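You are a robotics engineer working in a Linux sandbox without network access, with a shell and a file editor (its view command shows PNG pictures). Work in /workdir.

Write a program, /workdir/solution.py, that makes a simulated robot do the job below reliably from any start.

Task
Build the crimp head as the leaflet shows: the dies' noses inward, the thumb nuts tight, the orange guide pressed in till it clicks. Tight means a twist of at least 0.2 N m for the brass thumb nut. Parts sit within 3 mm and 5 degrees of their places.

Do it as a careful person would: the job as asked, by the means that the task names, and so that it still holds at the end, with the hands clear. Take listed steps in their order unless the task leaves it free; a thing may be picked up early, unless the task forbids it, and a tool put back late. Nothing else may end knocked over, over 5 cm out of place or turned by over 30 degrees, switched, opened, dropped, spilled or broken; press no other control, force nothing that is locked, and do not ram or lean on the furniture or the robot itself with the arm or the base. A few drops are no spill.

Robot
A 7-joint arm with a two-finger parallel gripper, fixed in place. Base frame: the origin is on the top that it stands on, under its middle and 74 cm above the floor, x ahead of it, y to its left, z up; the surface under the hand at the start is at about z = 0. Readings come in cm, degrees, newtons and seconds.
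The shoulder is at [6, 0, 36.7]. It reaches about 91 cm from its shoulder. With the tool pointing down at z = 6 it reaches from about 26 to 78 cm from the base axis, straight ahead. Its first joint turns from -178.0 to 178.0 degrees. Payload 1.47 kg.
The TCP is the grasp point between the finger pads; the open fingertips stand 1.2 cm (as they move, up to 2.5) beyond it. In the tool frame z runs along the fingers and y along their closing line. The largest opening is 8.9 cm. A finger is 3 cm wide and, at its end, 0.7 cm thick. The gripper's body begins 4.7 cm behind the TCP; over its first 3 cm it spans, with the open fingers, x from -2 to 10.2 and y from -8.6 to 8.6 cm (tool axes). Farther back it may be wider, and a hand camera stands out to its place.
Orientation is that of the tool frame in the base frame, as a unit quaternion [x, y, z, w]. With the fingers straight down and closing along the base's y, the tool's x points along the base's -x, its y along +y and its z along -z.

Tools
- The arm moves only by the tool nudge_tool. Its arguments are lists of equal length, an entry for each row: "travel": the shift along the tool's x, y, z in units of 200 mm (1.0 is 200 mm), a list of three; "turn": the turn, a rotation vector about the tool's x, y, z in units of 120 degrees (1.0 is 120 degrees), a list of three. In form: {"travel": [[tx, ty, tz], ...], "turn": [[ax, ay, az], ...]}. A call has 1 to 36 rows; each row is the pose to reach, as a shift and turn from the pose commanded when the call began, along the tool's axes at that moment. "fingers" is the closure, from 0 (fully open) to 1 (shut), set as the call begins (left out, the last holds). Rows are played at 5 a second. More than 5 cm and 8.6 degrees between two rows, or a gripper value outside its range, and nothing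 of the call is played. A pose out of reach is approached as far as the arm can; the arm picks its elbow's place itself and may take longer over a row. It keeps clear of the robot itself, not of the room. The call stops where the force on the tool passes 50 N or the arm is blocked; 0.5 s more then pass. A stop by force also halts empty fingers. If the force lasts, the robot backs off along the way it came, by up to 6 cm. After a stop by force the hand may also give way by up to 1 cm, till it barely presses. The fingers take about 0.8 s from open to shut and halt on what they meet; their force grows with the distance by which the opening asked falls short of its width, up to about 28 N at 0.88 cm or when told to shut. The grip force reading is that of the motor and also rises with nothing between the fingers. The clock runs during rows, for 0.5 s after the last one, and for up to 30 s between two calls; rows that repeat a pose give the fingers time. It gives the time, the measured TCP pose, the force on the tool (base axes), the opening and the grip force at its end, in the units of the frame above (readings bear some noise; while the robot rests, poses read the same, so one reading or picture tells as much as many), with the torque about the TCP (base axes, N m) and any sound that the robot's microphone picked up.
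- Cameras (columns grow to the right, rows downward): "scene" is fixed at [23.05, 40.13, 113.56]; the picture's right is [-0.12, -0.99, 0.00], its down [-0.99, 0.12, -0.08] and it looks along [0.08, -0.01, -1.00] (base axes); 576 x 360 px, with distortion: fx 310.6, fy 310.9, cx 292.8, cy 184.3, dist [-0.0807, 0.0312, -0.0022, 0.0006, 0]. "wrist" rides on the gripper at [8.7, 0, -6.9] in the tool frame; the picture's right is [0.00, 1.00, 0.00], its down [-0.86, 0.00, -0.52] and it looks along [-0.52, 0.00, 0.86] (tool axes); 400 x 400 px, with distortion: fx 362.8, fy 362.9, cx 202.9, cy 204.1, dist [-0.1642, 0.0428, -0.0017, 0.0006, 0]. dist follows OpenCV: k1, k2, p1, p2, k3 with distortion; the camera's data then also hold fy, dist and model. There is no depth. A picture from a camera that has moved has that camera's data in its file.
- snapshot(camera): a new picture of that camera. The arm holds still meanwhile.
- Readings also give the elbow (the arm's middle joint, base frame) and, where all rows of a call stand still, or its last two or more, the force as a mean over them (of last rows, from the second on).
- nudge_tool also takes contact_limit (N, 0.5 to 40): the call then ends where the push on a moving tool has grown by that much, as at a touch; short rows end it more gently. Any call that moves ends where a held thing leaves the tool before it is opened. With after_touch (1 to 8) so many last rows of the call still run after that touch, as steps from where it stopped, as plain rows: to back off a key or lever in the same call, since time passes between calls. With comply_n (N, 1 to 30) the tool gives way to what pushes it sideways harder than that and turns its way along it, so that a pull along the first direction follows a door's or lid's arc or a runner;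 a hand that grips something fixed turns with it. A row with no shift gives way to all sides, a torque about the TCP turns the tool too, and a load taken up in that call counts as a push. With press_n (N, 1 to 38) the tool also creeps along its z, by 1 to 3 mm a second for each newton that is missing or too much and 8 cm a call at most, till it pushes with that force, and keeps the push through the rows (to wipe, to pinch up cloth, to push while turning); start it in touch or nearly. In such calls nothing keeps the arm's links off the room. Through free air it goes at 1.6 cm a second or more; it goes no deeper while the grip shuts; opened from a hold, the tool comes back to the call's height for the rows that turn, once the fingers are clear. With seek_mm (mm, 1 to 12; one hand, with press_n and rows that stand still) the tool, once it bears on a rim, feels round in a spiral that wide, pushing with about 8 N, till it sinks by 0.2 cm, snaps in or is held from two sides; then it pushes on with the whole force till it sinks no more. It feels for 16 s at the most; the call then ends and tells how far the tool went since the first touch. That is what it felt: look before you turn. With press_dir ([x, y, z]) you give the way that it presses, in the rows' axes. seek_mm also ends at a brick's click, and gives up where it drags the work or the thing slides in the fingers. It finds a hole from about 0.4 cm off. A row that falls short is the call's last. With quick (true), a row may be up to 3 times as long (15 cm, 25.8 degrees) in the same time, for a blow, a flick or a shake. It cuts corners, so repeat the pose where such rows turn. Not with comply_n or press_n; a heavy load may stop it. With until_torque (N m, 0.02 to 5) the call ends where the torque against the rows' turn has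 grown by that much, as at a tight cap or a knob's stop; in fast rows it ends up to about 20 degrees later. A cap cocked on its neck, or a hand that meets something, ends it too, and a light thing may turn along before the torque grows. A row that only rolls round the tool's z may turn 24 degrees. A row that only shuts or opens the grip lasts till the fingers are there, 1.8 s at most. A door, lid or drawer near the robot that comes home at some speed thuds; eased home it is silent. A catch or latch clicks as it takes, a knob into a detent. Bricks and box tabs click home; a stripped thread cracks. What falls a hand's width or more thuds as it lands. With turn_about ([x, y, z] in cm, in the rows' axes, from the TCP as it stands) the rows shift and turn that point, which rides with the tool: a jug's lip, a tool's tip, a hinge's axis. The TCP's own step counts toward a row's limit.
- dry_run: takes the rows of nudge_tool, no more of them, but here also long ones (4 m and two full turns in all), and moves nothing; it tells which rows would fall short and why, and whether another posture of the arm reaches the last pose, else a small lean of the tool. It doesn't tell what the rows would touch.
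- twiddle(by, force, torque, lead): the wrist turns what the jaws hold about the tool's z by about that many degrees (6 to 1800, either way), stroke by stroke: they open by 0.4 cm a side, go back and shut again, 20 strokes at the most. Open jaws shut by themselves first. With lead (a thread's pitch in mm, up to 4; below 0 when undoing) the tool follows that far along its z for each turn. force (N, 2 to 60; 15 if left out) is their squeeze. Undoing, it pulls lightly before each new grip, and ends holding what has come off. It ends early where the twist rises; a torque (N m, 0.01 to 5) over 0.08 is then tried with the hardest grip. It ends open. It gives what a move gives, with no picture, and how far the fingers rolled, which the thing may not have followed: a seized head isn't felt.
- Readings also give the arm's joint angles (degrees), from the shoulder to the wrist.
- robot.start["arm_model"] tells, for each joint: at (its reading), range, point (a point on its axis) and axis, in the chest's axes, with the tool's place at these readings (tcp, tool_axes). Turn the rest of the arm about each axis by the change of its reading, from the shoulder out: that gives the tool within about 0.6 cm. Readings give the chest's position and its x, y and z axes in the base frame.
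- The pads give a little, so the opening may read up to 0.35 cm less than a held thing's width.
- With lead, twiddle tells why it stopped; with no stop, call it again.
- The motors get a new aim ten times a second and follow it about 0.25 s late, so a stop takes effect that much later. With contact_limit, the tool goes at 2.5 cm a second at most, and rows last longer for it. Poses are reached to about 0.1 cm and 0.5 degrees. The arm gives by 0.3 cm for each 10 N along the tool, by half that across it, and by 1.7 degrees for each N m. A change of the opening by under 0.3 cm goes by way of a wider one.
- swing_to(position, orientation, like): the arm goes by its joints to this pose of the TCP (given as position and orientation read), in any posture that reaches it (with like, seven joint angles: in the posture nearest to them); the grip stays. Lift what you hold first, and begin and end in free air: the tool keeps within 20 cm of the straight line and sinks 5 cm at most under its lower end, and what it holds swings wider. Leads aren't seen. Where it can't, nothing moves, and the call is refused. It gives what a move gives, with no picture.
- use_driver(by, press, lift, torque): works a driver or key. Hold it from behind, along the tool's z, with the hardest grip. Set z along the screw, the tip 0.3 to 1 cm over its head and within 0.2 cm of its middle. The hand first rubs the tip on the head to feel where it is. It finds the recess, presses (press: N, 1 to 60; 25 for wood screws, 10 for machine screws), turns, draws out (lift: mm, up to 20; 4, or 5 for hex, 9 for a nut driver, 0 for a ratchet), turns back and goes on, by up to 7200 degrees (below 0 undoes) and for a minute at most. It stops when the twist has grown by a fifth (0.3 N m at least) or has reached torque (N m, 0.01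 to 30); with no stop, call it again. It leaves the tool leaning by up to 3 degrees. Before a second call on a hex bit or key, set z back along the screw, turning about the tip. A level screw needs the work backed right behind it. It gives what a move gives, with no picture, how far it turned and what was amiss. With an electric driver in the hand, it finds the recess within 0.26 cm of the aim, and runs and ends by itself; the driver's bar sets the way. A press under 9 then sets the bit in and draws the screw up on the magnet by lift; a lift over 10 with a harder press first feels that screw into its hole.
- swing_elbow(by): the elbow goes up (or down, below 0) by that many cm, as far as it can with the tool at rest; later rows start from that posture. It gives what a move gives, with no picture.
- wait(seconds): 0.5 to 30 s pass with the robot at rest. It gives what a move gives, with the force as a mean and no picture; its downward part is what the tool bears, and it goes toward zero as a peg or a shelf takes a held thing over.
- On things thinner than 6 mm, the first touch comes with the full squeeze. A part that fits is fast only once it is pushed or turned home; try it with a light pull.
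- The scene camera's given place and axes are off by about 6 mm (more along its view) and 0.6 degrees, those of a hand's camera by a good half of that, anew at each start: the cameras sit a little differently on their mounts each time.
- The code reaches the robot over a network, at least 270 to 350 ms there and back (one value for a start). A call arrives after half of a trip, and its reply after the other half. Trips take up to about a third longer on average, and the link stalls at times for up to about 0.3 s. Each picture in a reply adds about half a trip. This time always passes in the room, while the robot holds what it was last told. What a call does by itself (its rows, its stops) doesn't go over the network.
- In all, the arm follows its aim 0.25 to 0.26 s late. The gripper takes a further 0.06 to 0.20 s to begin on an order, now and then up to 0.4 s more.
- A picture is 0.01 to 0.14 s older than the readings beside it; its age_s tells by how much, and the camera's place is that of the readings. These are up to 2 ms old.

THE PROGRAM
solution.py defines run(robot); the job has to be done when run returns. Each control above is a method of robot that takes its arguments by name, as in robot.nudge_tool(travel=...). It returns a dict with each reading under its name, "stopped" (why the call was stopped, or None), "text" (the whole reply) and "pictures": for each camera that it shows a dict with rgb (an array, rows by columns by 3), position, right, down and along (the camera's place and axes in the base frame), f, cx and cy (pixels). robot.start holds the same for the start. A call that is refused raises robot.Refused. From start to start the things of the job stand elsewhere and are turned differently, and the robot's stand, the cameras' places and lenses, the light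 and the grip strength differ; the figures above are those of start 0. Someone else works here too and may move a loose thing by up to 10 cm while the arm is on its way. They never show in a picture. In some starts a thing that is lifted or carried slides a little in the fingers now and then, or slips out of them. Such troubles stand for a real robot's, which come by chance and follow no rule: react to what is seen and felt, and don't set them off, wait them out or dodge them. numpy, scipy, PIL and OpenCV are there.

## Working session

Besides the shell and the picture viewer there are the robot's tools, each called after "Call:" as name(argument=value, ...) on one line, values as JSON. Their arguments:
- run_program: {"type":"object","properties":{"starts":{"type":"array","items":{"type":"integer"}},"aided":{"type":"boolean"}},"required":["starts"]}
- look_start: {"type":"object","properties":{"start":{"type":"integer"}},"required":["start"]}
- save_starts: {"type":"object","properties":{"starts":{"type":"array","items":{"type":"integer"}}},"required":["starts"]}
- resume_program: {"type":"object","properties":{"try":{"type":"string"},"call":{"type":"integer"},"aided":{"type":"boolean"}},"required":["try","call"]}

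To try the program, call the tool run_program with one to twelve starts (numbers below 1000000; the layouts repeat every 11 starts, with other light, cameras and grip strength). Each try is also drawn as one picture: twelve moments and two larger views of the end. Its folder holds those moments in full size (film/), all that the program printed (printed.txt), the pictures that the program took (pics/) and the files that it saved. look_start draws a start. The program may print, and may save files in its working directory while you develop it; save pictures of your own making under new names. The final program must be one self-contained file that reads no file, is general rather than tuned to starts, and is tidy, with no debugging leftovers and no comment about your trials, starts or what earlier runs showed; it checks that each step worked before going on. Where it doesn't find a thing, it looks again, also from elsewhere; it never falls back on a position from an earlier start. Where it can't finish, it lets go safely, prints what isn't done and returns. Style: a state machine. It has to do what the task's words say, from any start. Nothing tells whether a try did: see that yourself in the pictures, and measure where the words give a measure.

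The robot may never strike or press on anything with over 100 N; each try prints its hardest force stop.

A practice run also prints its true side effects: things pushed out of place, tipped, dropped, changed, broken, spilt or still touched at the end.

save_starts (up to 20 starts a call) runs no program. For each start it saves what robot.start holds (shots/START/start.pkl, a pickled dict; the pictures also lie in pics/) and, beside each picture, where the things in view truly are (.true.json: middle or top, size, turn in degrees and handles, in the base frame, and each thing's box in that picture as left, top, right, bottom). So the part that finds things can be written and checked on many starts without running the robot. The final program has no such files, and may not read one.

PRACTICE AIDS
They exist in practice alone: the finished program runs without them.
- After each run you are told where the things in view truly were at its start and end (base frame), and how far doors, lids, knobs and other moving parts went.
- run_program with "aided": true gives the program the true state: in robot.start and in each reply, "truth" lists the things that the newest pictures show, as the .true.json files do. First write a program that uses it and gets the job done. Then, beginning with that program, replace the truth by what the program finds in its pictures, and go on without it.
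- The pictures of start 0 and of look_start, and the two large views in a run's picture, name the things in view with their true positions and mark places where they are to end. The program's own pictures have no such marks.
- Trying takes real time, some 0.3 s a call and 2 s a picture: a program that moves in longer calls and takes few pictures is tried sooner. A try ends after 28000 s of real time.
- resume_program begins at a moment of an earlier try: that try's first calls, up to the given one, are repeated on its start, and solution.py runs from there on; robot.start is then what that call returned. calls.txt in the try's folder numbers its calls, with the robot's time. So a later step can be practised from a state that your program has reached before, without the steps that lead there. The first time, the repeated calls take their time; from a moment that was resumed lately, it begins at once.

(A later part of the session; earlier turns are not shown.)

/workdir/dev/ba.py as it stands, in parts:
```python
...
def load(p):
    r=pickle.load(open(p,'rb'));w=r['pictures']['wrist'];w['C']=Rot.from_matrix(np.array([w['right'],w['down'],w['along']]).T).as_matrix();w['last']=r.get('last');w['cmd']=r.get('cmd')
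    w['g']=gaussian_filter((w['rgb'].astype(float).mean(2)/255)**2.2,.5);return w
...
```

View /workdir/view/a.png

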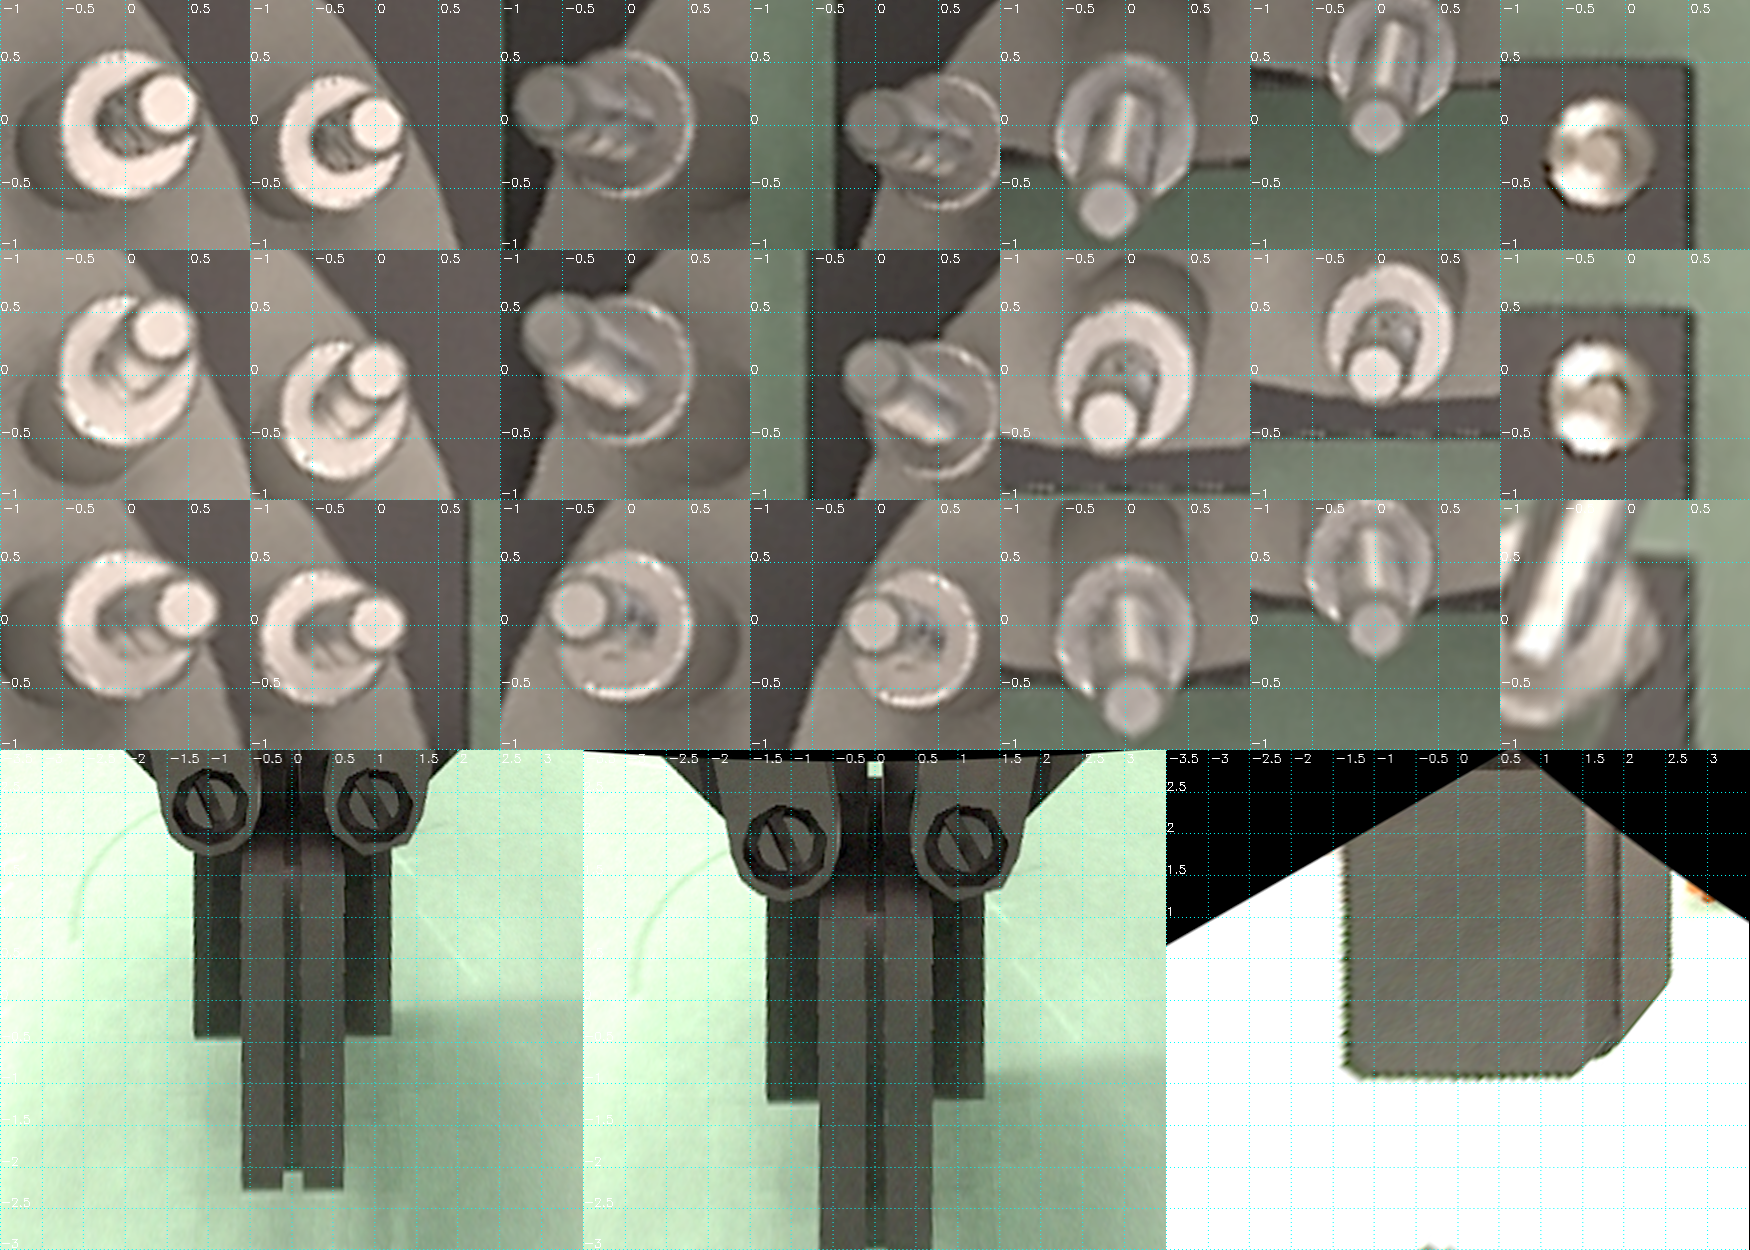

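```bash
cd /workdir; mkdir -p src; cat > src/a_base.py <<'E'
"""Builds the crimp head in the leaflet's order: bush, dies, cover, thumb nuts, guide.

Lengths are in cm and angles in degrees. A pose is a 4 x 4 matrix. A part's own frame has its
origin in the middle of its foot and z up; a die's nose points along its -x.
"""
from dataclasses import dataclass, field
from functools import cached_property

import cv2
import numpy as np
from scipy import ndimage
from scipy.spatial.transform import Rotation

# ---------------------------------------------------------------------------------- poses

X, Y, Z = np.eye(3)


def shift(*offset):
    pose = np.eye(4)
    pose[:3, 3] = np.ravel(offset)
    return pose


def turn(axis, angle):
    x, y, z = axis
    cross = np.array([[0, -z, y], [z, 0, -x], [-y, x, 0]])
    pose = np.eye(4)
    pose[:3, :3] += np.sin(np.radians(angle)) * cross + (1 - np.cos(np.radians(angle))) * cross @ cross
    return pose


def twist(values):
    """The pose of a shift (first three values) and a rotation vector (last three)."""
    angle = np.linalg.norm(values[3:])
    return shift(values[:3]) @ turn(np.divide(values[3:], angle) if angle else Z, angle)


def frame(position, axes):
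    pose = shift(position)
    pose[:3, :3] = Rotation.from_matrix(axes).as_matrix()
    return pose


def inverse(pose):
    back = np.eye(4)
    back[:3, :3] = pose[:3, :3].T
    back[:3, 3] = -pose[:3, 3] @ pose[:3, :3]
    return back


def carry(pose, points):
    return np.asarray(points) @ pose[:3, :3].T + pose[:3, 3]


def rotation_vector(pose):
    return Rotation.from_matrix(pose[:3, :3]).as_rotvec(degrees=True)


def wrap(angle, period=360):
    return (angle + period / 2) % period - period / 2


def bearing(vector):
    return np.degrees(np.arctan2(vector[1], vector[0]))


def heading(pose):
    """The turn about the vertical, read from the pose's y axis, which a lean leaves level."""
    return wrap(bearing(pose[:3, 1]) - 90)


def tilt(pose):
    return np.degrees(np.arccos(np.clip(pose[2, 2], -1, 1)))


def spoke(angle):
    angle = np.radians(angle)
    return np.stack([np.cos(angle), np.sin(angle), np.zeros_like(angle)], -1)


def gap(a, b):
    """The level distance between two poses."""
    return np.linalg.norm(a[:2, 3] - b[:2, 3])


def raised(pose, by):
    return shift(0, 0, by) @ pose


def pointing_down(yaw, lean=0.0):
    """The tool's attitude with its camera on the side opposite to yaw; a positive lean lowers the camera."""
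    return turn(Z, yaw) @ turn(Y, 180 - lean)


# ---------------------------------------------------------------------------------- shapes

class Prism:
    """A convex outline drawn out along z."""

    def __init__(self, outline, low, high, radius=None):
        self.outline = np.array(outline, float)
        self.low, self.high, self.radius = low, high, radius
        sides = np.roll(self.outline, -1, 0) - self.outline
        normals = np.c_[sides[:, 1], -sides[:, 0], np.zeros(len(sides))]
        normals /= np.linalg.norm(normals, axis=1)[:, None]
        self.normals = np.vstack([normals, Z, -Z])
        self.offsets = np.r_[(normals[:, :2] * self.outline).sum(1), high, -low]
        self.corners = np.vstack([np.c_[self.outline, np.full(len(sides), z)] for z in (low, high)])

    def distance(self, points):
        return (points @ self.normals.T - self.offsets).max(-1)

    def hides(self, points, eye, margin):
        """Which points the prism, grown by margin, hides from the eye."""
        outside = points @ self.normals.T - self.offsets - margin
        rate = (eye - points) @ self.normals.T
        cut = -outside / np.where(abs(rate) < 1e-9, 1e-9, rate)
        return np.where(rate < 0, cut, 0).max(1).clip(0) < np.where(rate >= 0, cut, 1).min(1).clip(None, 1)


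def box(x0, x1, y0, y1, low, high):
    return Prism([(x0, y0), (x1, y0), (x1, y1), (x0, y1)], low, high)


def drum(radius, low, high, centre=(0, 0)):
    return Prism(radius * spoke(np.arange(0, 360, 11.25))[:, :2] + centre, low, high, radius)


# The housing, in a frame on the bench under its middle with x along a slot.
DECK = 3.33
POCKET_FLOOR = 2.2
SLOT_INNER, SLOT_OUTER, SLOT_HALF_WIDTH = 1.55, 4.285, 0.67
BORE_RADIUS, DECK_RADIUS = 1.05, 6.4
SHOULDER, STUD_TOP = 5.62, 7.22
STUDS = 5.2 * spoke(np.array([30.0, 150.0, 270.0]))
SLOT_ANGLES = np.arange(0.0, 360.0, 60.0)
HOUSING = ([box(-7.5, 7.5, -7.5, 7.5, 0, 0.6), drum(DECK_RADIUS, 0.6, DECK)]
           + [drum(0.55, DECK, SHOULDER, stud[:2]) for stud in STUDS]
           + [drum(0.3, SHOULDER, STUD_TOP, stud[:2]) for stud in STUDS])

# The robot's own stand and camera pole, in the base frame.
STAND = [box(-14, 14.3, -13.5, 21.3, 6.5, 10.3), drum(11.0, 0, 6.5), drum(4.8, 10, 120, (-10, 17)),
         drum(7.0, 10, 45, (6, 0))]
ARM_AXIS = np.array([6.0, 0.0, 0.0])

# The gripper, in the tool frame.
OPEN = 8.89
CAMERA_MOUNT = shift(8.665, 0, -6.925) @ turn(Y, -31.1) @ turn(Z, 90)


def fingertip(width):
    """How far beyond the TCP the fingers end: their links swing forward as they close."""
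    return np.sqrt(5.5 ** 2 - (width / 2 - 0.89) ** 2) - 3.0


def finger_shapes(width):
    tip, pad = fingertip(width), width / 2
    steps = [(1.5, 0.0, 0.68, 3.8, 0.0), (1.0, 0.6, 1.35, 3.8, 1.15), (1.6, 0.0, 2.0, 5.0, 3.6),
             (1.6, 0.0, 3.6, 7.5, 5.0)]
    return [box(-half, half, *sorted([side * (pad + inner), side * (pad + outer)]), tip - far, tip - near)
            for side in (-1, 1) for half, inner, outer, far, near in steps]


E
cat > src/b_picture.py <<'E'
# ---------------------------------------------------------------------------------- pictures

class Picture:
    """A picture with its camera; a wrist picture also knows the tool's pose and the opening."""

    def __init__(self, data, width=None, mount_error=np.eye(4)):
        self.rgb = np.asarray(data['rgb'], np.float32)
        self.size = self.rgb.shape[:2]
        self.focal = np.array([data['f'], data.get('fy', data['f'])])
        self.centre = np.array([data['cx'], data['cy']])
        self.distortion = np.array(data.get('dist', np.zeros(5)), float)
        self.given = frame(data['position'], np.c_[data['right'], data['down'], data['along']])
        self.tool = self.given @ inverse(CAMERA_MOUNT)
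        self.width = width
        self.camera = self.given @ mount_error

    @property
    def eye(self):
        return self.camera[:3, 3]

    def project(self, points):
        local = (np.asarray(points) - self.eye) @ self.camera[:3, :3]
        depth = np.maximum(local[..., 2], 1e-3)
        x, y = (local[..., 0] / depth).clip(-1.6, 1.6), (local[..., 1] / depth).clip(-1.6, 1.6)
        k1, k2, p1, p2, k3 = self.distortion
        r = x * x + y * y
        near = np.minimum(r, 1.4)
        radial = 1 + near * (k1 + near * (k2 + near * k3))
        return np.stack([x * radial + 2 * p1 * x * y + p2 * (r + 2 * x * x),
                         y * radial + 2 * p2 * x * y + p1 * (r + 2 * y * y)], -1) * self.focal + self.centre

    def on_level(self, pixel, height):
        """The point at that height which the pixel shows."""
        flat = cv2.undistortPoints(((pixel - self.centre) / self.focal).reshape(1, 1, 2), np.eye(3), self.distortion)
        ray = self.camera[:3, :3] @ np.r_[flat.ravel(), 1]
        return self.eye + ray * (height - self.eye[2]) / min(ray[2], -0.05)

    def within(self, pixels, margin=0):
        return ((pixels >= margin) & (pixels <= np.array(self.size[::-1]) - 1 - margin)).all(-1)

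    def sample(self, layer, points, outside=0.0):
        pixels = self.project(points)
        values = ndimage.map_coordinates(layer, [pixels[..., 1], pixels[..., 0]], order=1, output=np.float32)
        return np.where(self.within(pixels), values, outside).astype(np.float32)

    def cover_of(self, shapes, pose, grow=0):
        """The pixels that these shapes cover."""
        mask = np.zeros(self.size, np.uint8)
        for shape in shapes:
            corners = carry(pose, shape.corners)
            ahead = (corners - self.eye) @ self.camera[:3, 2] > 1
            if ahead.sum() > 2:
                hull = cv2.convexHull(np.int32(16 * self.project(corners[ahead])))
                cv2.fillConvexPoly(mask, hull, 1, shift=4)
        return cv2.dilate(mask, disc(grow)) > 0

    @cached_property
    def fingers(self):
        if self.width is None:
            return np.zeros(self.size, bool)
        return self.cover_of(finger_shapes(self.width), self.tool, grow=3)

    @cached_property
    def light(self):
        return cv2.GaussianBlur(self.rgb.mean(2), (0, 0), 0.7)

    @cached_property
    def chroma(self):
        """Red and blue against green, as logarithms."""
        logs = np.log(cv2.GaussianBlur(self.rgb, (0, 0), 0.9) + 6)
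        return logs[..., [0, 2]] - logs[..., [1]]

    @cached_property
    def greenness(self):
        red, blue = self.chroma[..., 0], self.chroma[..., 1]
        return np.where((red < 0) & (blue < 0.02), -(red + blue) / 2, 0)


def disc(radius):
    return cv2.getStructuringElement(cv2.MORPH_ELLIPSE, (2 * radius + 1,) * 2)


def ramp(values, zero, one):
    return np.clip((values - zero) / (one - zero), 0, 1)


def level_grid(centre, reach, step, height):
    offsets = np.arange(-reach, reach + step / 2, step)
    xs, ys = np.meshgrid(centre[0] + offsets, centre[1] + offsets)
    return np.dstack([xs, ys, np.full_like(xs, height)])


def find_edges(picture, layers, points, across, reach, signed=False):
    """Looks for the picture's edge near each point, in the direction of the 3-D vectors across.

    across is a pair (tangents, outward hints). Gives the pixels found, the unit normals and the edges' strengths.
    """
    tangents, outward = across
    pixels = picture.project(points)
    along = picture.project(points + 0.01 * tangents) - pixels
    along /= np.linalg.norm(along, axis=1)[:, None] + 1e-12
    normals = np.c_[-along[:, 1], along[:, 0]]
    normals *= np.where(((picture.project(points + 0.01 * outward) - pixels) * normals).sum(1) < 0, -1, 1)[:, None]
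    steps = np.arange(-reach - 1, reach + 1.01, 0.25)
    spots = (pixels[:, None, None] + normals[:, None, None] * steps[:, None, None]
             + along[:, None, None] * np.array([-1.0, 0.0, 1.0])[:, None])
    profiles = np.stack([ndimage.map_coordinates(layer, [spots[..., 1], spots[..., 0]], order=1, mode='nearest').mean(2)
                         for layer in layers], -1)
    slopes = profiles[:, 6:] - profiles[:, :-6]
    slopes = slopes[..., 0] if signed else np.linalg.norm(slopes, axis=2)
    steps = steps[3:-3]
    before, here, after = slopes[:, :-2], slopes[:, 1:-1], slopes[:, 2:]
    peaks = np.where((here >= before) & (here > after), here, 0)
    rows, best = np.arange(len(points)), (peaks * (1 - 0.5 * (steps[1:-1] / (reach + 0.5)) ** 2)).argmax(1)
    before, here, after = before[rows, best], here[rows, best], after[rows, best]
    offsets = steps[best + 1] + 0.25 * np.clip((before - after) / (2 * (before - 2 * here + after) - 1e-9), -1, 1)
    strengths = np.where(picture.within(pixels, reach + 2), peaks[rows, best], 0)
    return pixels + normals * offsets[:, None], normals, strengths


def solve(misses, values, spreads, scale):
    """Robust least squares of misses(values) in pixels; the values are held near zero by their spreads."""
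    values = np.array(values, float)
    for _ in range(4):
        errors = misses(values)
        slopes = np.stack([(misses(values + 1e-3 * unit) - errors) / 1e-3 for unit in np.eye(len(values))], 1)
        weights = 1 / (1 + (errors / scale) ** 2)
        prior = 1 / np.square(spreads)
        values -= np.linalg.solve(slopes.T @ (slopes * weights[:, None]) + np.diag(prior),
                                  slopes.T @ (errors * weights) + prior * values)
    return values


# ---------------------------------------------------------------------------------- the housing

def deck_pattern(points):
    """1 where the housing's deck is solid, 0 in its slots and its bore."""
    solid = np.linalg.norm(points[..., :2], axis=-1) > BORE_RADIUS
    for angle in SLOT_ANGLES:
        out, side = points @ spoke(angle), points @ spoke(angle + 90)
        solid &= ~((out > SLOT_INNER) & (out < SLOT_OUTER) & (abs(side) < SLOT_HALF_WIDTH))
    return solid.astype(np.float32)


def spot_housing(picture, centre, reach, step):
    """The pose (its turn only up to 60 degrees) and the match of the best star of slots on green."""
    ground = level_grid(centre, reach + 5, step, DECK)
    light = picture.sample(picture.light, ground)
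    patch = level_grid((0, 0), 4.8, step, 0)
    half = len(patch) // 2
    green = picture.sample(ramp(picture.greenness, 0.06, 0.16), ground * [1, 1, 0])
    radii = np.linalg.norm(level_grid((0, 0), 14, step, 0), axis=2)
    ring = ((radii > 11) & (radii < 14)).astype(np.float32)
    on_bench = ramp(cv2.filter2D(green, -1, ring / ring.sum()), 0.1, 0.3)[half:-half, half:-half]
    best = (None, 0)
    for yaw in np.arange(0, 60, 3):
        pattern = cv2.GaussianBlur(deck_pattern(carry(turn(Z, -yaw), patch)), (0, 0), 0.25 / step)
        match = cv2.matchTemplate(light, pattern, cv2.TM_CCOEFF_NORMED) * on_bench
        row, column = np.unravel_index(match.argmax(), match.shape)
        if match.max() > best[1]:
            best = (shift(*ground[row + half, column + half, :2], 0) @ turn(Z, yaw), match.max())
    return best


def deck_edges():
    """Points on the rims of the slots and the bore, with the directions toward the lighter deck."""
    points, outward = [], []
    for angle in SLOT_ANGLES:
        out, side = spoke(angle), spoke(angle + 90)
        for sign in (-1, 1):
            for radius in np.linspace(SLOT_INNER + 0.3, SLOT_OUTER - 0.3, 8):
                points.append(radius * out + sign * SLOT_HALF_WIDTH * side)
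                outward.append(sign * side)
            for across in np.linspace(-0.45, 0.45, 4):
                points.append((SLOT_OUTER if sign > 0 else SLOT_INNER) * out + across * side)
                outward.append(sign * out)
    for radius, sign, count in ((BORE_RADIUS, 1, 24), (DECK_RADIUS, -1, 72)):
        rays = spoke(np.linspace(0, 360, count, endpoint=False))
        points.extend(radius * rays)
        outward.extend(sign * rays)
    return np.array(points) + DECK * Z, np.array(outward)


def calibrate(pictures, housing):
    """Fits the housing's pose and the wrist camera's mounting error to the deck's edges in all pictures.

    Gives both, and the share of the edges that were found where the fit puts them.
    """
    points, outward = deck_edges()
    layers = [[(picture.light / 255) ** 2.2] for picture in pictures]

    def place(values):
        for picture in pictures:
            picture.camera = picture.given @ twist(values[4:])
        return housing @ shift(values[:3]) @ turn(Z, values[3])

    def misses(values):
        world = carry(place(values), points)
        return np.concatenate([((picture.project(world[seen]) - pixels[seen]) * normals[seen]).sum(1)
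                               for picture, (pixels, normals, seen) in zip(pictures, found)])

    values = np.zeros(10)
    for reach in (9, 9, 6, 4, 3, 2):
        pose = place(values)
        hints = outward @ pose[:3, :3].T
        found = []
        for picture, layer in zip(pictures, layers):
            pixels, normals, strengths = find_edges(picture, layer, carry(pose, points), (np.cross(hints, Z), hints),
                                                    reach, signed=True)
            found.append((pixels, normals, strengths > 0.25 * np.median(strengths)))
        values = solve(misses, values, [9, 9, 0.3, 20, 1, 1, 0.5, 1, 1, 1], reach / 6)
    share = (abs(misses(values)) < 0.7).sum() / (len(points) * len(pictures))
    return place(values), twist(values[4:]), share


def orient_housing(pictures, housing):
    """Of the six turns that the slots allow, the one at which the studs and the square plate match too."""
    def stud_contrast(pose):
        spots = (STUDS[:, None, None] + 0.4 * spoke(np.arange(0.0, 360, 45))[:, None]
                 + np.linspace(DECK + 0.3, SHOULDER, 5)[:, None] * Z)
        return sum(np.std(picture.sample(picture.light, carry(pose, stud)))
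                   for picture in pictures for stud in spots if picture.within(picture.project(carry(pose, stud))).all())

    def plate_green(pose):
        corners = np.vstack([radius * spoke(np.array([45.0, 135, 225, 315])) for radius in (8.3, 8.8, 9.3)]) + 0.6 * Z
        return sum(picture.sample(picture.greenness, carry(pose, corners)).sum() for picture in pictures)

    housing = max((housing @ turn(Z, angle) for angle in (0, 60)), key=stud_contrast)
    return min((housing @ turn(Z, angle) for angle in (0, 120, 240)), key=plate_green)


E
cat > dev/build.sh <<'E'
#!/bin/bash
# usage: build.sh [extra files appended]
cd /workdir; cat src/[a-z]_*.py > dev/sol.py; cat dev/sol.py "$@" > solution.py
E
chmod +x dev/build.sh; dev/build.sh
```

```text
(no output)
```

Call:
save_starts(starts=[11,12,13,14,15,16,17,18,19,20,21,22,23,24,25,26,27,28,29,30])

```text
shots/11: start.pkl, pics/000_scene.true.json, pics/000_wrist.true.json
shots/12: start.pkl, pics/000_scene.true.json, pics/000_wrist.true.json
shots/13: start.pkl, pics/000_scene.true.json, pics/000_wrist.true.json
shots/14: start.pkl, pics/000_scene.true.json, pics/000_wrist.true.json
shots/15: start.pkl, pics/000_scene.true.json, pics/000_wrist.true.json
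shots/16: start.pkl, pics/000_scene.true.json, pics/000_wrist.true.json
shots/17: start.pkl, pics/000_scene.true.json, pics/000_wrist.true.json
shots/18: start.pkl, pics/000_scene.true.json, pics/000_wrist.true.json
shots/19: start.pkl, pics/000_scene.true.json, pics/000_wrist.true.json
shots/20: start.pkl, pics/000_scene.true.json, pics/000_wrist.true.json
shots/21: start.pkl, pics/000_scene.true.json, pics/000_wrist.true.json
shots/22: start.pkl, pics/000_scene.true.json, pics/000_wrist.true.json
start 23: the simulator could not run this start; take another
shots/24: start.pkl, pics/000_scene.true.json, pics/000_wrist.true.json
shots/25: start.pkl, pics/000_scene.true.json, pics/000_wrist.true.json
start 26: the simulator could not run this start; take another
shots/27: start.pkl, pics/000_scene.true.json, pics/000_wrist.true.json
shots/28: start.pkl, pics/000_scene.true.json, pics/000_wrist.true.json
shots/29: start.pkl, pics/000_scene.true.json, pics/000_wrist.true.json
shots/30: start.pkl, pics/000_scene.true.json, pics/000_wrist.true.json
```

Call:
save_starts(starts=[31,32,33,34,35,36,37,38,39,40,41,42,43,44,45,46,47,48,49,50])

```text
shots/31: start.pkl, pics/000_scene.true.json, pics/000_wrist.true.json
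shots/32: start.pkl, pics/000_scene.true.json, pics/000_wrist.true.json
shots/33: start.pkl, pics/000_scene.true.json, pics/000_wrist.true.json
shots/34: start.pkl, pics/000_scene.true.json, pics/000_wrist.true.json
shots/35: start.pkl, pics/000_scene.true.json, pics/000_wrist.true.json
shots/36: start.pkl, pics/000_scene.true.json, pics/000_wrist.true.json
start 37: the simulator could not run this start; take another
shots/38: start.pkl, pics/000_scene.true.json, pics/000_wrist.true.json
shots/39: start.pkl, pics/000_scene.true.json, pics/000_wrist.true.json
shots/40: start.pkl, pics/000_scene.true.json, pics/000_wrist.true.json
shots/41: start.pkl, pics/000_scene.true.json, pics/000_wrist.true.json
shots/42: start.pkl, pics/000_scene.true.json, pics/000_wrist.true.json
shots/43: start.pkl, pics/000_scene.true.json, pics/000_wrist.true.json
shots/44: start.pkl, pics/000_scene.true.json, pics/000_wrist.true.json
shots/45: start.pkl, pics/000_scene.true.json, pics/000_wrist.true.json
shots/46: start.pkl, pics/000_scene.true.json, pics/000_wrist.true.json
shots/47: start.pkl, pics/000_scene.true.json, pics/000_wrist.true.json
shots/48: start.pkl, pics/000_scene.true.json, pics/000_wrist.true.json
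shots/49: start.pkl, pics/000_scene.true.json, pics/000_wrist.true.json
shots/50: start.pkl, pics/000_scene.true.json, pics/000_wrist.true.json
```

```bash
cd /workdir; ls src dev; cat > dev/t_scene.py <<'E'
import sys,glob,pickle,time,json;sys.path.insert(0,'dev')
from sol import *
np.set_printoptions(precision=1,suppress=True)
for i in sorted((int(p.split('/')[1]) for p in glob.glob('shots/*/start.pkl')),key=lambda i:(i%11,i)):
    s=pickle.load(open(f'shots/{i}/start.pkl','rb'));p=Picture(s['pictures']['scene']);t=time.time()
    h,m=spot_housing(p,(35,10),50,0.3)
    T=json.load(open(f'shots/{i}/pics/000_scene.true.json'))['things']
    print(i%11,i,h[:2,3],round(heading(h)),round(float(m),2),round(time.time()-t,1),T[0]['centre'],s['pictures']['scene']['position'],s['pictures']['wrist']['f'])
E
python3 dev/t_scene.py
```

```text
dev:
ba.py
ba0.pkl
build.sh
ex1.py
ex2.py
geo.py
kin.py
lib0.py
lib1.py
mont.py
rect.py
rect2.py
sol.py

src:
a_base.py
b_picture.py
0 0 [35.5 25.5] 0 0.88 0.3 [9.3, 46.9, 1.2] [ 23.1  40.1 113.6] 362.8
0 11 [34.3 23.4] 0 0.86 0.3 [9.2, 46.9, 1.2] [ 33.8  75.3 142.7] 362.8
0 22 [34.9 25.2] 0 0.87 0.2 [9.3, 46.9, 1.2] [ 42.5  72.1 143.5] 362.8
0 33 [34.6 24.9] 0 0.87 0.3 [9.2, 46.9, 1.2] [ 35.1  48.5 113.4] 362.8
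0 44 [36.7 25.5] 0 0.82 0.2 [9.3, 46.9, 1.2] [ 23.   75.1 142.1] 362.8
1 1 [39.1  1.8] 0 0.82 0.2 [24.3, 14.9, 1.2] [ 53.1  50.2 138. ] 362.8
1 12 [41.2 -1.5] 0 0.83 0.1 [24.3, 14.9, 1.2] [ 77.   47.3 135. ] 362.8
1 34 [39.7  0.3] 0 0.83 0.1 [24.3, 14.9, 1.2] [ 63.6  30.4 105.4] 362.8
1 45 [39.7  0.9] 57 0.71 0.1 [24.3, 14.9, 1.2] [ 63.2  43.  101.9] 362.8
2 2 [44.2  4.5] 0 0.89 0.1 [54.5, -4.4, 1.2] [ 44.6  30.7 102.9] 362.8
2 13 [ 56.8 -29.7] 24 0.56 0.1 [54.5, -4.4, 1.2] [ 43.8  28.1 103.5] 362.8
2 24 [45.4  4.8] 0 0.8 0.3 [54.7, -4.4, 1.2] [ 48.9  33.1 102.2] 362.8
2 35 [45.1  3.9] 0 0.72 0.1 [54.5, -4.4, 1.2] [ 50.9  35.3 101.5] 362.8
2 46 [45.1  5.7] 0 0.87 0.2 [54.5, -4.4, 1.2] [ 42.4  28.2 103. ] 362.8
3 3 [35.5 27.9] 45 0.89 0.2 [32.6, 49.2, 1.2] [ 24.4  70.5 101.8] 362.8
3 14 [36.1 27.6] 45 0.91 0.3 [32.5, 49.1, 1.2] [  8.9  41.  106.2] 362.8
3 25 [35.2 26.7] 45 0.86 0.1 [32.5, 49.1, 1.2] [ 12.6  42.6 106. ] 362.8
3 36 [37.  29.1] 45 0.89 0.1 [32.6, 49.2, 1.2] [ 14.3  63.5 139.8] 362.8
3 47 [59.5 18.3] 51 0.58 0.2 [32.5, 49.1, 1.2] [ 12.5  56.3 104.8] 362.8
4 4 [45.4  9.6] 0 0.78 0.2 [32.4, 3.5, 1.2] [109.7  67.2  65.2] 362.8
4 15 [45.1 10.8] 0 0.87 0.1 [32.4, 3.5, 1.2] [ 32.4  42.2 106.6] 362.8
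4 48 [45.7 10.2] 0 0.82 0.2 [32.2, 3.5, 1.2] [ 17.6  33.1 100.4] 362.8
5 5 [40.6 19.5] 0 0.85 0.1 [48.9, 31.4, 1.2] [69.6 52.8 98.3] 362.8
5 16 [39.4 19.8] 0 0.87 0.3 [48.9, 31.4, 1.2] [ 47.   57.6 100.7] 362.8
5 27 [38.8 19.5] 0 0.88 0.2 [48.9, 31.4, 1.2] [74.3 48.  97.2] 362.8
5 38 [40.3 21.3] 0 0.83 0.1 [48.9, 31.4, 1.2] [56.1 58.6 99.5] 362.8
5 49 [39.4 19.5] 0 0.85 0.1 [48.9, 31.4, 1.2] [ 44.5  51.6 102.3] 362.8
6 6 [39.1  8.4] 0 0.87 0.1 [33.7, 30.8, 1.2] [ 50.5  30.2 104.1] 362.8
6 17 [83.5 31.8] 36 0.91 0.1 [33.7, 30.8, 1.2] [ 50.5  29.8 104.1] 362.8
6 28 [40.  10.5] 0 0.84 0.2 [33.7, 30.8, 1.2] [62.9 46.2 98.3] 362.8
6 39 [40.   9.9] 0 0.84 0.2 [33.7, 30.8, 1.2] [ 60.9  37.6 101.1] 362.8
6 50 [40.3  9.3] 0 0.85 0.2 [33.7, 30.8, 1.2] [ 55.2  36.8 102.4] 362.8
7 7 [35.2 19.5] 0 0.87 0.2 [37.0, 31.8, 1.2] [ 61.7  56.3 136.2] 362.8
7 18 [35.2 20.1] 0 0.82 0.1 [37.0, 31.8, 1.2] [ 24.5  53.8 101.9] 362.8
7 29 [36.1 20.1] 0 0.86 0.1 [37.0, 31.8, 1.2] [65.5 39.3 99.8] 362.8
7 40 [35.5 20.4] 0 0.85 0.1 [37.0, 31.8, 1.2] [ 55.   63.5 134.5] 362.8
8 8 [34.9 20.7] 45 0.83 0.1 [33.0, 34.5, 1.2] [ 32.5  43.2 102.9] 362.8
8 19 [35.8 20.4] 45 0.88 0.1 [33.0, 34.5, 1.2] [ 39.8  49.1 101.5] 362.8
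8 30 [34.6 20.7] 45 0.89 0.1 [33.0, 34.5, 1.2] [ 20.7  42.  102.3] 362.8
8 41 [ 43.3 -23.7] 21 0.53 0.1 [33.0, 34.5, 1.2] [ 18.7  63.3 133.6] 362.8
9 9 [ 1.  56.1] 54 0.98 0.2 [47.5, 14.3, 1.2] [ 34.7  58.6 108.3] 362.8
9 20 [39.7 24.6] 0 0.82 0.1 [47.5, 14.3, 1.2] [112.8  70.4  66.6] 362.8
9 31 [39.1 25.2] 0 0.86 0.1 [47.5, 14.3, 1.2] [ 29.6  61.8 107.1] 362.8
9 42 [39.7 25.8] 0 0.78 0.1 [47.5, 14.3, 1.2] [ 33.5  59.8 107.9] 362.8
10 10 [41.2 19.5] 0 0.87 0.1 [52.5, 9.6, 1.2] [ 44.2  48.2 100.2] 362.8
10 21 [40.6 20.4] 0 0.84 0.1 [52.5, 9.6, 1.2] [116.7  70.9  97.1] 362.8
10 32 [40.3 20.1] 0 0.84 0.1 [52.5, 9.6, 1.2] [41.  52.2 97.7] 362.8
10 43 [40.3 18.9] 0 0.84 0.2 [52.5, 9.6, 1.2] [ 47.9  38.7 102.3] 362.8
```

```bash
cd /workdir; python3 - <<'E'
import cv2,numpy as np
im=[cv2.imread(f'shots/{i}/pics/000_scene.png') for i in (13,47,41,45,35,21)]
cv2.imwrite('view/a.png',np.vstack([np.hstack(im[:3]),np.hstack(im[3:])]))
E
```

```text
(no output)
```

View /workdir/view/a.png

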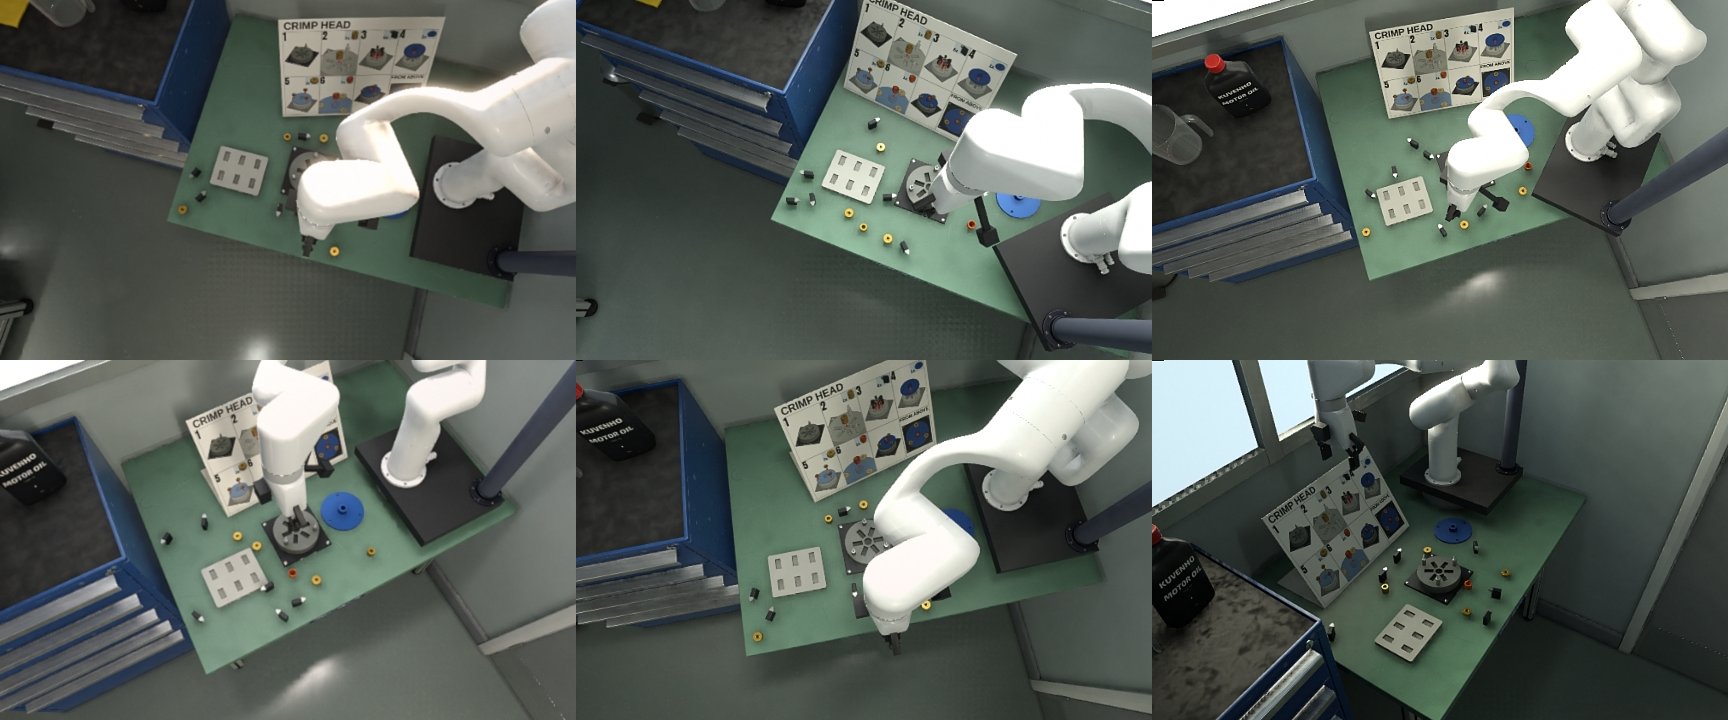

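```bash
cd /workdir; python3 - <<'E'
import re
p='src/b_picture.py';s=open(p).read()
s=s.replace("""    light = picture.sample(picture.light, ground)
    patch""","""    light = picture.sample(picture.light, ground) + np.indices(ground.shape[:2], np.float32).sum(0) % 2 * 2
    patch""")
open(p,'w').write(s)
E
cat > src/c_arm.py <<'E'
# ---------------------------------------------------------------------------------- the arm

class Kinematics:
    """The arm's model, to choose postures with the elbow up and away from the walls."""

    def __init__(self, start):
        model, chest = start['arm_model'], np.array(start['chest position'])
        self.axes = np.array(model['axis']) / np.linalg.norm(model['axis'], axis=1)[:, None]
        self.points = np.array(model['point']) + chest
        self.rest = np.array(model['at'])
        self.tool = frame(np.array(model['tcp']) + chest, np.array(model['tool_axes']).T)

    def forward(self, joints):
        pose, points, axes = np.eye(4), [], []
        for axis, point, angle in zip(self.axes, self.points, joints - self.rest):
            axes.append(pose[:3, :3] @ axis)
            points.append(carry(pose, point))
            step = turn(axis, angle)
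            step[:3, 3] = point - step[:3, :3] @ point
            pose = pose @ step
        return pose @ self.tool, np.array(points), np.array(axes)

    def posture(self, goal):
        """Joint angles for this tool pose in an easy posture, or None."""
        azimuth = bearing(goal[:3, 3] - ARM_AXIS)
        for roll in (0, 45, -45):
            joints = np.array([azimuth, 15, 0, 130, roll, 35, wrist_roll(goal)])
            for step in range(45):
                pose, points, axes = self.forward(joints)
                error = np.r_[goal[:3, 3] - pose[:3, 3], 20 * np.radians(rotation_vector(goal @ inverse(pose)))]
                if np.linalg.norm(error) < 0.02:
                    break
                slopes = np.vstack([np.cross(axes, pose[:3, 3] - points).T, 20 * axes.T])
                stiffness = np.array([0.05, 0.05, 2.0, 1e4 if joints[3] >= 179 and step > 8 else 0.05, 0.1, 0.05, 0.05])
                pull = np.radians(joints) * [0, 0, 1.0 if step < 10 else 0, 0, 0, 0, 0]
                change = np.degrees(np.linalg.solve(slopes.T @ slopes + np.diag(stiffness), slopes.T @ error - pull))
                joints += change * min(1, 20 / max(abs(change).max(), 1e-9))
                joints[3] = np.clip(joints[3], 36, 179)
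            else:
                if joints[3] < 90:
                    return None
                continue
            if joints[1] > -30 and abs(joints[2]) < 30 and abs(joints[4]) < 100 and abs(joints[6]) < 163:
                return joints
        return None


def wrist_roll(pose):
    """About the last joint's angle at this tool pose: 0 with the camera facing away from the robot."""
    return wrap(bearing(pose[:3, 3] - ARM_AXIS) - heading(pose) - 180)


def aimed_at(target, distance, yaw, pitch):
    """The tool pose at which the wrist camera sees the target from that far, pitch degrees below the level."""
    attitude = pointing_down(yaw, 58.9 - pitch)
    camera = attitude @ CAMERA_MOUNT
    return shift(target - distance * camera[:3, 2] - camera[:3, 3]) @ attitude


class Arm:
    """Moves the tool in the base frame and keeps the newest readings."""

    def __init__(self, robot):
        self.robot = robot
        self.kinematics = Kinematics(robot.start)
        self.reading = robot.start
        self.bias = np.zeros(3)
        self.mount_error = np.eye(4)

    @property
    def pose(self):
        return frame(np.array(self.reading['position']) - self.bias,
                     Rotation.from_quat(self.reading['orientation']).as_matrix())

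    @property
    def width(self):
        return self.reading['width']

    def look(self):
        data = self.robot.snapshot(camera='wrist')['pictures']['wrist']
        return Picture(data, self.width, self.mount_error)

    def swing(self, goal):
        """Goes through free air to the goal, in the easy posture. Tells whether it got there."""
        joints = self.kinematics.posture(goal)
        if joints is None:
            return False
        try:
            self.reading = self.robot.swing_to(position=(goal[:3, 3] + self.bias).tolist(), like=joints.tolist(),
                                               orientation=Rotation.from_matrix(goal[:3, :3]).as_quat().tolist())
        except self.robot.Refused:
            return False
        return not self.reading['stopped']

    def rows(self, poses):
        steps = [inverse(self.pose) @ pose for pose in poses]
        return {'travel': [(step[:3, 3] / 20).tolist() for step in steps],
                'turn': [(rotation_vector(step) / 120).tolist() for step in steps]}

    def play(self, poses, **options):
        """Plays these poses as rows. Tells whether nothing stopped the tool."""
        for first in range(0, len(poses), 36):
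            self.reading = self.robot.nudge_tool(**self.rows(poses[first:first + 36]), **options)
            if self.reading['stopped']:
                return False
        return True

    def move(self, *goals, step=3.5, **options):
        poses, start = [], self.pose
        for goal in goals:
            poses += line(start, goal, step)
            start = goal
        return self.play(poses, **options)

    def settle(self, goal, tolerance=0.03):
        """Goes to the goal, and corrects what the readings show is missing."""
        for _ in range(4):
            if not self.move(goal, goal):
                return False
            error = inverse(self.pose) @ goal
            if np.linalg.norm(error[:3, 3]) < tolerance and np.linalg.norm(rotation_vector(error)) < 0.25:
                break
        return True

    def feel_to(self, goal, limit=4.0, step=0.5):
        """Goes toward the goal until the tool touches something. Tells whether it arrived untouched."""
        return self.move(goal, step=step, contact_limit=limit)

    def set_opening(self, width):
        self.play([self.pose], fingers=float(np.clip(1 - width / OPEN, 0, 1)))


def line(start, goal, step):
    """Poses on the straight way to the goal, turning the way round that the last joint allows."""
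    swing = wrap(bearing(goal[:3, 3] - ARM_AXIS) - bearing(start[:3, 3] - ARM_AXIS))
    spin = swing + wrist_roll(start) - wrist_roll(goal)
    if abs(wrap(spin)) < 12:
        spin = wrap(spin)
    rest = rotation_vector(inverse(turn(Z, spin) @ start) @ goal)
    way = goal[:3, 3] - start[:3, 3]
    count = int(np.ceil(max(np.linalg.norm(way) / step, (abs(spin) + np.linalg.norm(rest)) / 7.5, 1)))
    attitude = frame(np.zeros(3), start[:3, :3])
    return [shift(start[:3, 3] + share * way) @ turn(Z, share * spin) @ attitude @ twist(np.r_[0, 0, 0, share * rest])
            for share in np.arange(1, count + 1) / count]


E
dev/build.sh; python3 - <<'E'
import sys,pickle,time;sys.path.insert(0,'dev')
from sol import *
np.set_printoptions(precision=0,suppress=True)
k=Kinematics(pickle.load(open('shots/0/start.pkl','rb')))
for lean in (0,10):
  for r in (15,16,18,20,22):
    o=[]
    for z in (3.3,7,11,15):
        g=shift(6+r,0,z)@pointing_down(180,lean);t=time.time();q=k.posture(g)
        o.append('None' if q is None else '%s e%s'%(q,k.forward(q)[1][3]))
    print(lean,r,*o,round(time.time()-t,3))
for r,l in ((70,0),(71,0),(72,0),(75,-10),(78,-20),(80,-25)): print(r,l,k.posture(shift(6+r,0,3)@pointing_down(180,l)))
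E
```

```text
0 15 None [ 35.   1.  -5. 179.  95.   0. -64.] e[11.  3. 66.] None None 0.056
0 16 None [ 33.   1.  -5. 179.  86.   0. -57.] e[11.  3. 66.] None None 0.056
0 18 None [ 19.   1.   3. 179.  66.  -0. -43.] e[11.  2. 66.] None None 0.027
0 20 [ -0.  18.   0. 178.  -0. -15.   0.] e[20. -0. 63.] [ 15.   1.  -1. 179.  40.   0. -26.] e[12.  1. 66.] None None 0.028
0 22 [ -0.  17.   0. 174.  -0. -12.   0.] e[20. -0. 63.] [  0.   2.   0. 177.   0.   1.  -0.] e[12.  0. 66.] [ -0. -15.  -0. 179.   0.  16.  -0.] e[ 3.  0. 66.] None 0.007
10 15 [ -2.  14.   9. 179.  20.  -3. -13.] e[18.  0. 64.] None None None 0.028
10 16 [ -0.  13.   0. 178.  -0.  -1.   0.] e[18. -0. 64.] None None None 0.035
10 18 [ -0.  14.   0. 175.   0.   2.  -0.] e[18.  0. 64.] [ -0.  -2.  -0. 177.   0.  15.  -0.] e[10.  0. 66.] [ -0. -18.   0. 178.   0.  30.  -0.] e[ 2.  0. 66.] None 0.007
10 20 [ -0.  14.   0. 171.   0.   4.  -0.] e[18.  0. 64.] [ -0.   1.   0. 173.   0.  16.  -0.] e[12.  0. 66.] [ -0. -14.   0. 174.   0.  29.  -0.] e[ 4.  0. 66.] [ -0. -26.   0. 174.   0.  43.  -0.] e[-2.  0. 65.] 0.003
10 22 [  0.  15.   0. 168.   0.   7.  -0.] e[19.  0. 64.] [ -0.   3.   0. 170.   0.  17.  -0.] e[13.  0. 66.] [ -0. -10.   0. 171.   0.  29.  -0.] e[ 6.  0. 66.] [ -0. -21.   0. 170.   0.  41.  -0.] e[ 0.  0. 66.] 0.003
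70 0 [-0. 73.  0. 51.  0. 56.  0.]
71 0 [-0. 78.  0. 42.  0. 60.  0.]
72 0 None
75 -10 [-0. 80.  0. 41.  0. 49. -0.]
78 -20 [-0. 80.  0. 44.  0. 36. -0.]
80 -25 [-0. 85.  0. 38.  0. 32. -0.]
```

```bash
cd /workdir; python3 - <<'E'
import sys,pickle,time;sys.path.insert(0,'dev')
from sol import *
np.set_printoptions(precision=3,suppress=True)
D=[pickle.load(open(f'runs/004_start0/h{i}.pkl','rb'))['pictures']['wrist'] for i in range(16)]
for sub in (range(16),[8,0,3,10],[8,0,4,12],[8,0,3,10,5],[8,7,11,1],[8,0,3,14],[8,6,15,2]):
    P=[Picture(D[i],8.88) for i in sub];t=time.time()
    h,m=spot_housing(P[0],(35,25),12,.15)
    h,e,sh=calibrate(P,h);h=orient_housing(P,h)
    cam=CAMERA_MOUNT@e
    print(list(sub),h[:3,3],round(heading(h),2),cam[:3,3],rotation_vector(e),round(sh,2),round(float(m),2),round(time.time()-t,1))
E
cat > dev/rec.py <<'E'


class Recorder:
    """Development only: logs every call and reply."""
    def __init__(s,robot):
        import pickle; s._r=robot; s.start=robot.start; s.Refused=robot.Refused; s._f=open('log.pkl','wb'); pickle.dump(('start',{},robot.start),s._f); s.n=0
    def __getattr__(s,name):
        import pickle
        def call(**k):
            s.n+=1
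            try: r=getattr(s._r,name)(**k)
            except s._r.Refused as e:
                print('   [%d] REFUSED'%s.n,name,e); pickle.dump((name,k,{'refused':str(e)}),s._f); raise
            pickle.dump((name,k,r),s._f); s._f.flush()
            odd=[l for l in r['text'].split('\n') if not l.startswith(('time','position','orientation','wrist_force','torque:','width','finger_force','joint','elbow','chest','taken','stops so far','every row'))]
            if odd: print('   [%d] %s t=%s p=%s w=%s F=%s:'%(s.n,name,r.get('time'),r.get('position'),r.get('width'),r.get('wrist_force')),' | '.join(odd).replace("the force on the tool changed by as much as was asked; the commanded pose now lies on the row's line, as far along as the tool got",'touch'))
            return r
        return call
E
cat > dev/ex3.py <<'E'
def run(robot):
    np.set_printoptions(precision=2,suppress=True)
    robot=Recorder(robot);arm=Arm(robot)
    scene=Picture(robot.start['pictures']['scene'])
    h,m=spot_housing(scene,(35,10),50,.3)
    if m<.7:
        g=level_grid((35,10),60,2,0).reshape(-1,3);r=np.linalg.norm(g-ARM_AXIS,axis=1);g=g[(scene.sample(scene.greenness,g)>.16)&(r>25)&(r<75)]
        h=shift(ARM_AXIS+38*spoke(bearing(np.median(g,0)-ARM_AXIS)))
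    arm.move(raised(arm.pose,max(0,36-arm.pose[2,3])))
    az=bearing(h[:3,3]-ARM_AXIS)
    print(m,h[:3,3],arm.swing(aimed_at(h[:3,3],46,az+180,72)),arm.reading['joint angles'])
    p=arm.look();h,m=spot_housing(p,h[:2,3],25,.2);print(m,h[:3,3])
    az=bearing(h[:3,3]-ARM_AXIS);P=[]
    for dy,d,e in [(180,21,83),(90,19,59),(-80,21,48),(-150,30,66)]:
        print(arm.swing(aimed_at(h[:3,3]+DECK*Z,d,az+dy,e)),arm.reading['joint angles'],arm.reading['time']);P.append(arm.look());print(arm.pose[:3,3]-P[-1].tool[:3,3],rotation_vector(inverse(arm.pose)@P[-1].tool))
    h,e,sh=calibrate(P,h);h=orient_housing(P,h);print('CAL',h[:3,3],heading(h),e[:3,3],rotation_vector(e),sh)
    for r,da,d,e in [(24,-24,48,65),(46,-22,45,85),(68,-14,44,90),(68,14,44,90),(46,22,45,85),(24,24,48,65)]:
        print(arm.swing(aimed_at(ARM_AXIS+r*spoke(az+da),d,az+da+180,e)),arm.reading['joint angles'],arm.reading['time']);arm.look()
E
dev/build.sh dev/rec.py dev/ex3.py
```

```text
[0, 1, 2, 3, 4, 5, 6, 7, 8, 9, 10, 11, 12, 13, 14, 15] [35.105 24.926  0.021] -0.24 [ 8.373  0.028 -7.087] [-0.226 -0.085  0.435] 0.96 0.77 1.1
[8, 0, 3, 10] [35.114 24.932  0.019] -0.15 [ 8.377  0.027 -7.095] [-0.2   -0.08   0.344] 0.97 0.86 0.3
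[8, 0, 4, 12] [35.234 25.039 -0.067] 0.43 [ 8.468  0.037 -6.969] [-0.126 -0.109 -0.217] 0.63 0.86 0.3
[8, 0, 3, 10, 5] [35.112 24.927  0.02 ] -0.09 [ 8.372  0.028 -7.093] [-0.201 -0.078  0.283] 0.97 0.86 0.4
[8, 7, 11, 1] [35.104 24.928  0.007] -0.28 [ 8.388  0.022 -7.063] [-0.256 -0.066  0.476] 0.98 0.86 0.3
[8, 0, 3, 14] [35.108 24.936 -0.004] -0.18 [ 8.363  0.034 -7.079] [-0.183 -0.101  0.356] 0.95 0.86 0.3
[8, 6, 15, 2] [35.108 24.931  0.132] -0.12 [ 8.34   0.017 -7.25 ] [-0.075 -0.069  0.307] 0.96 0.86 0.2
```

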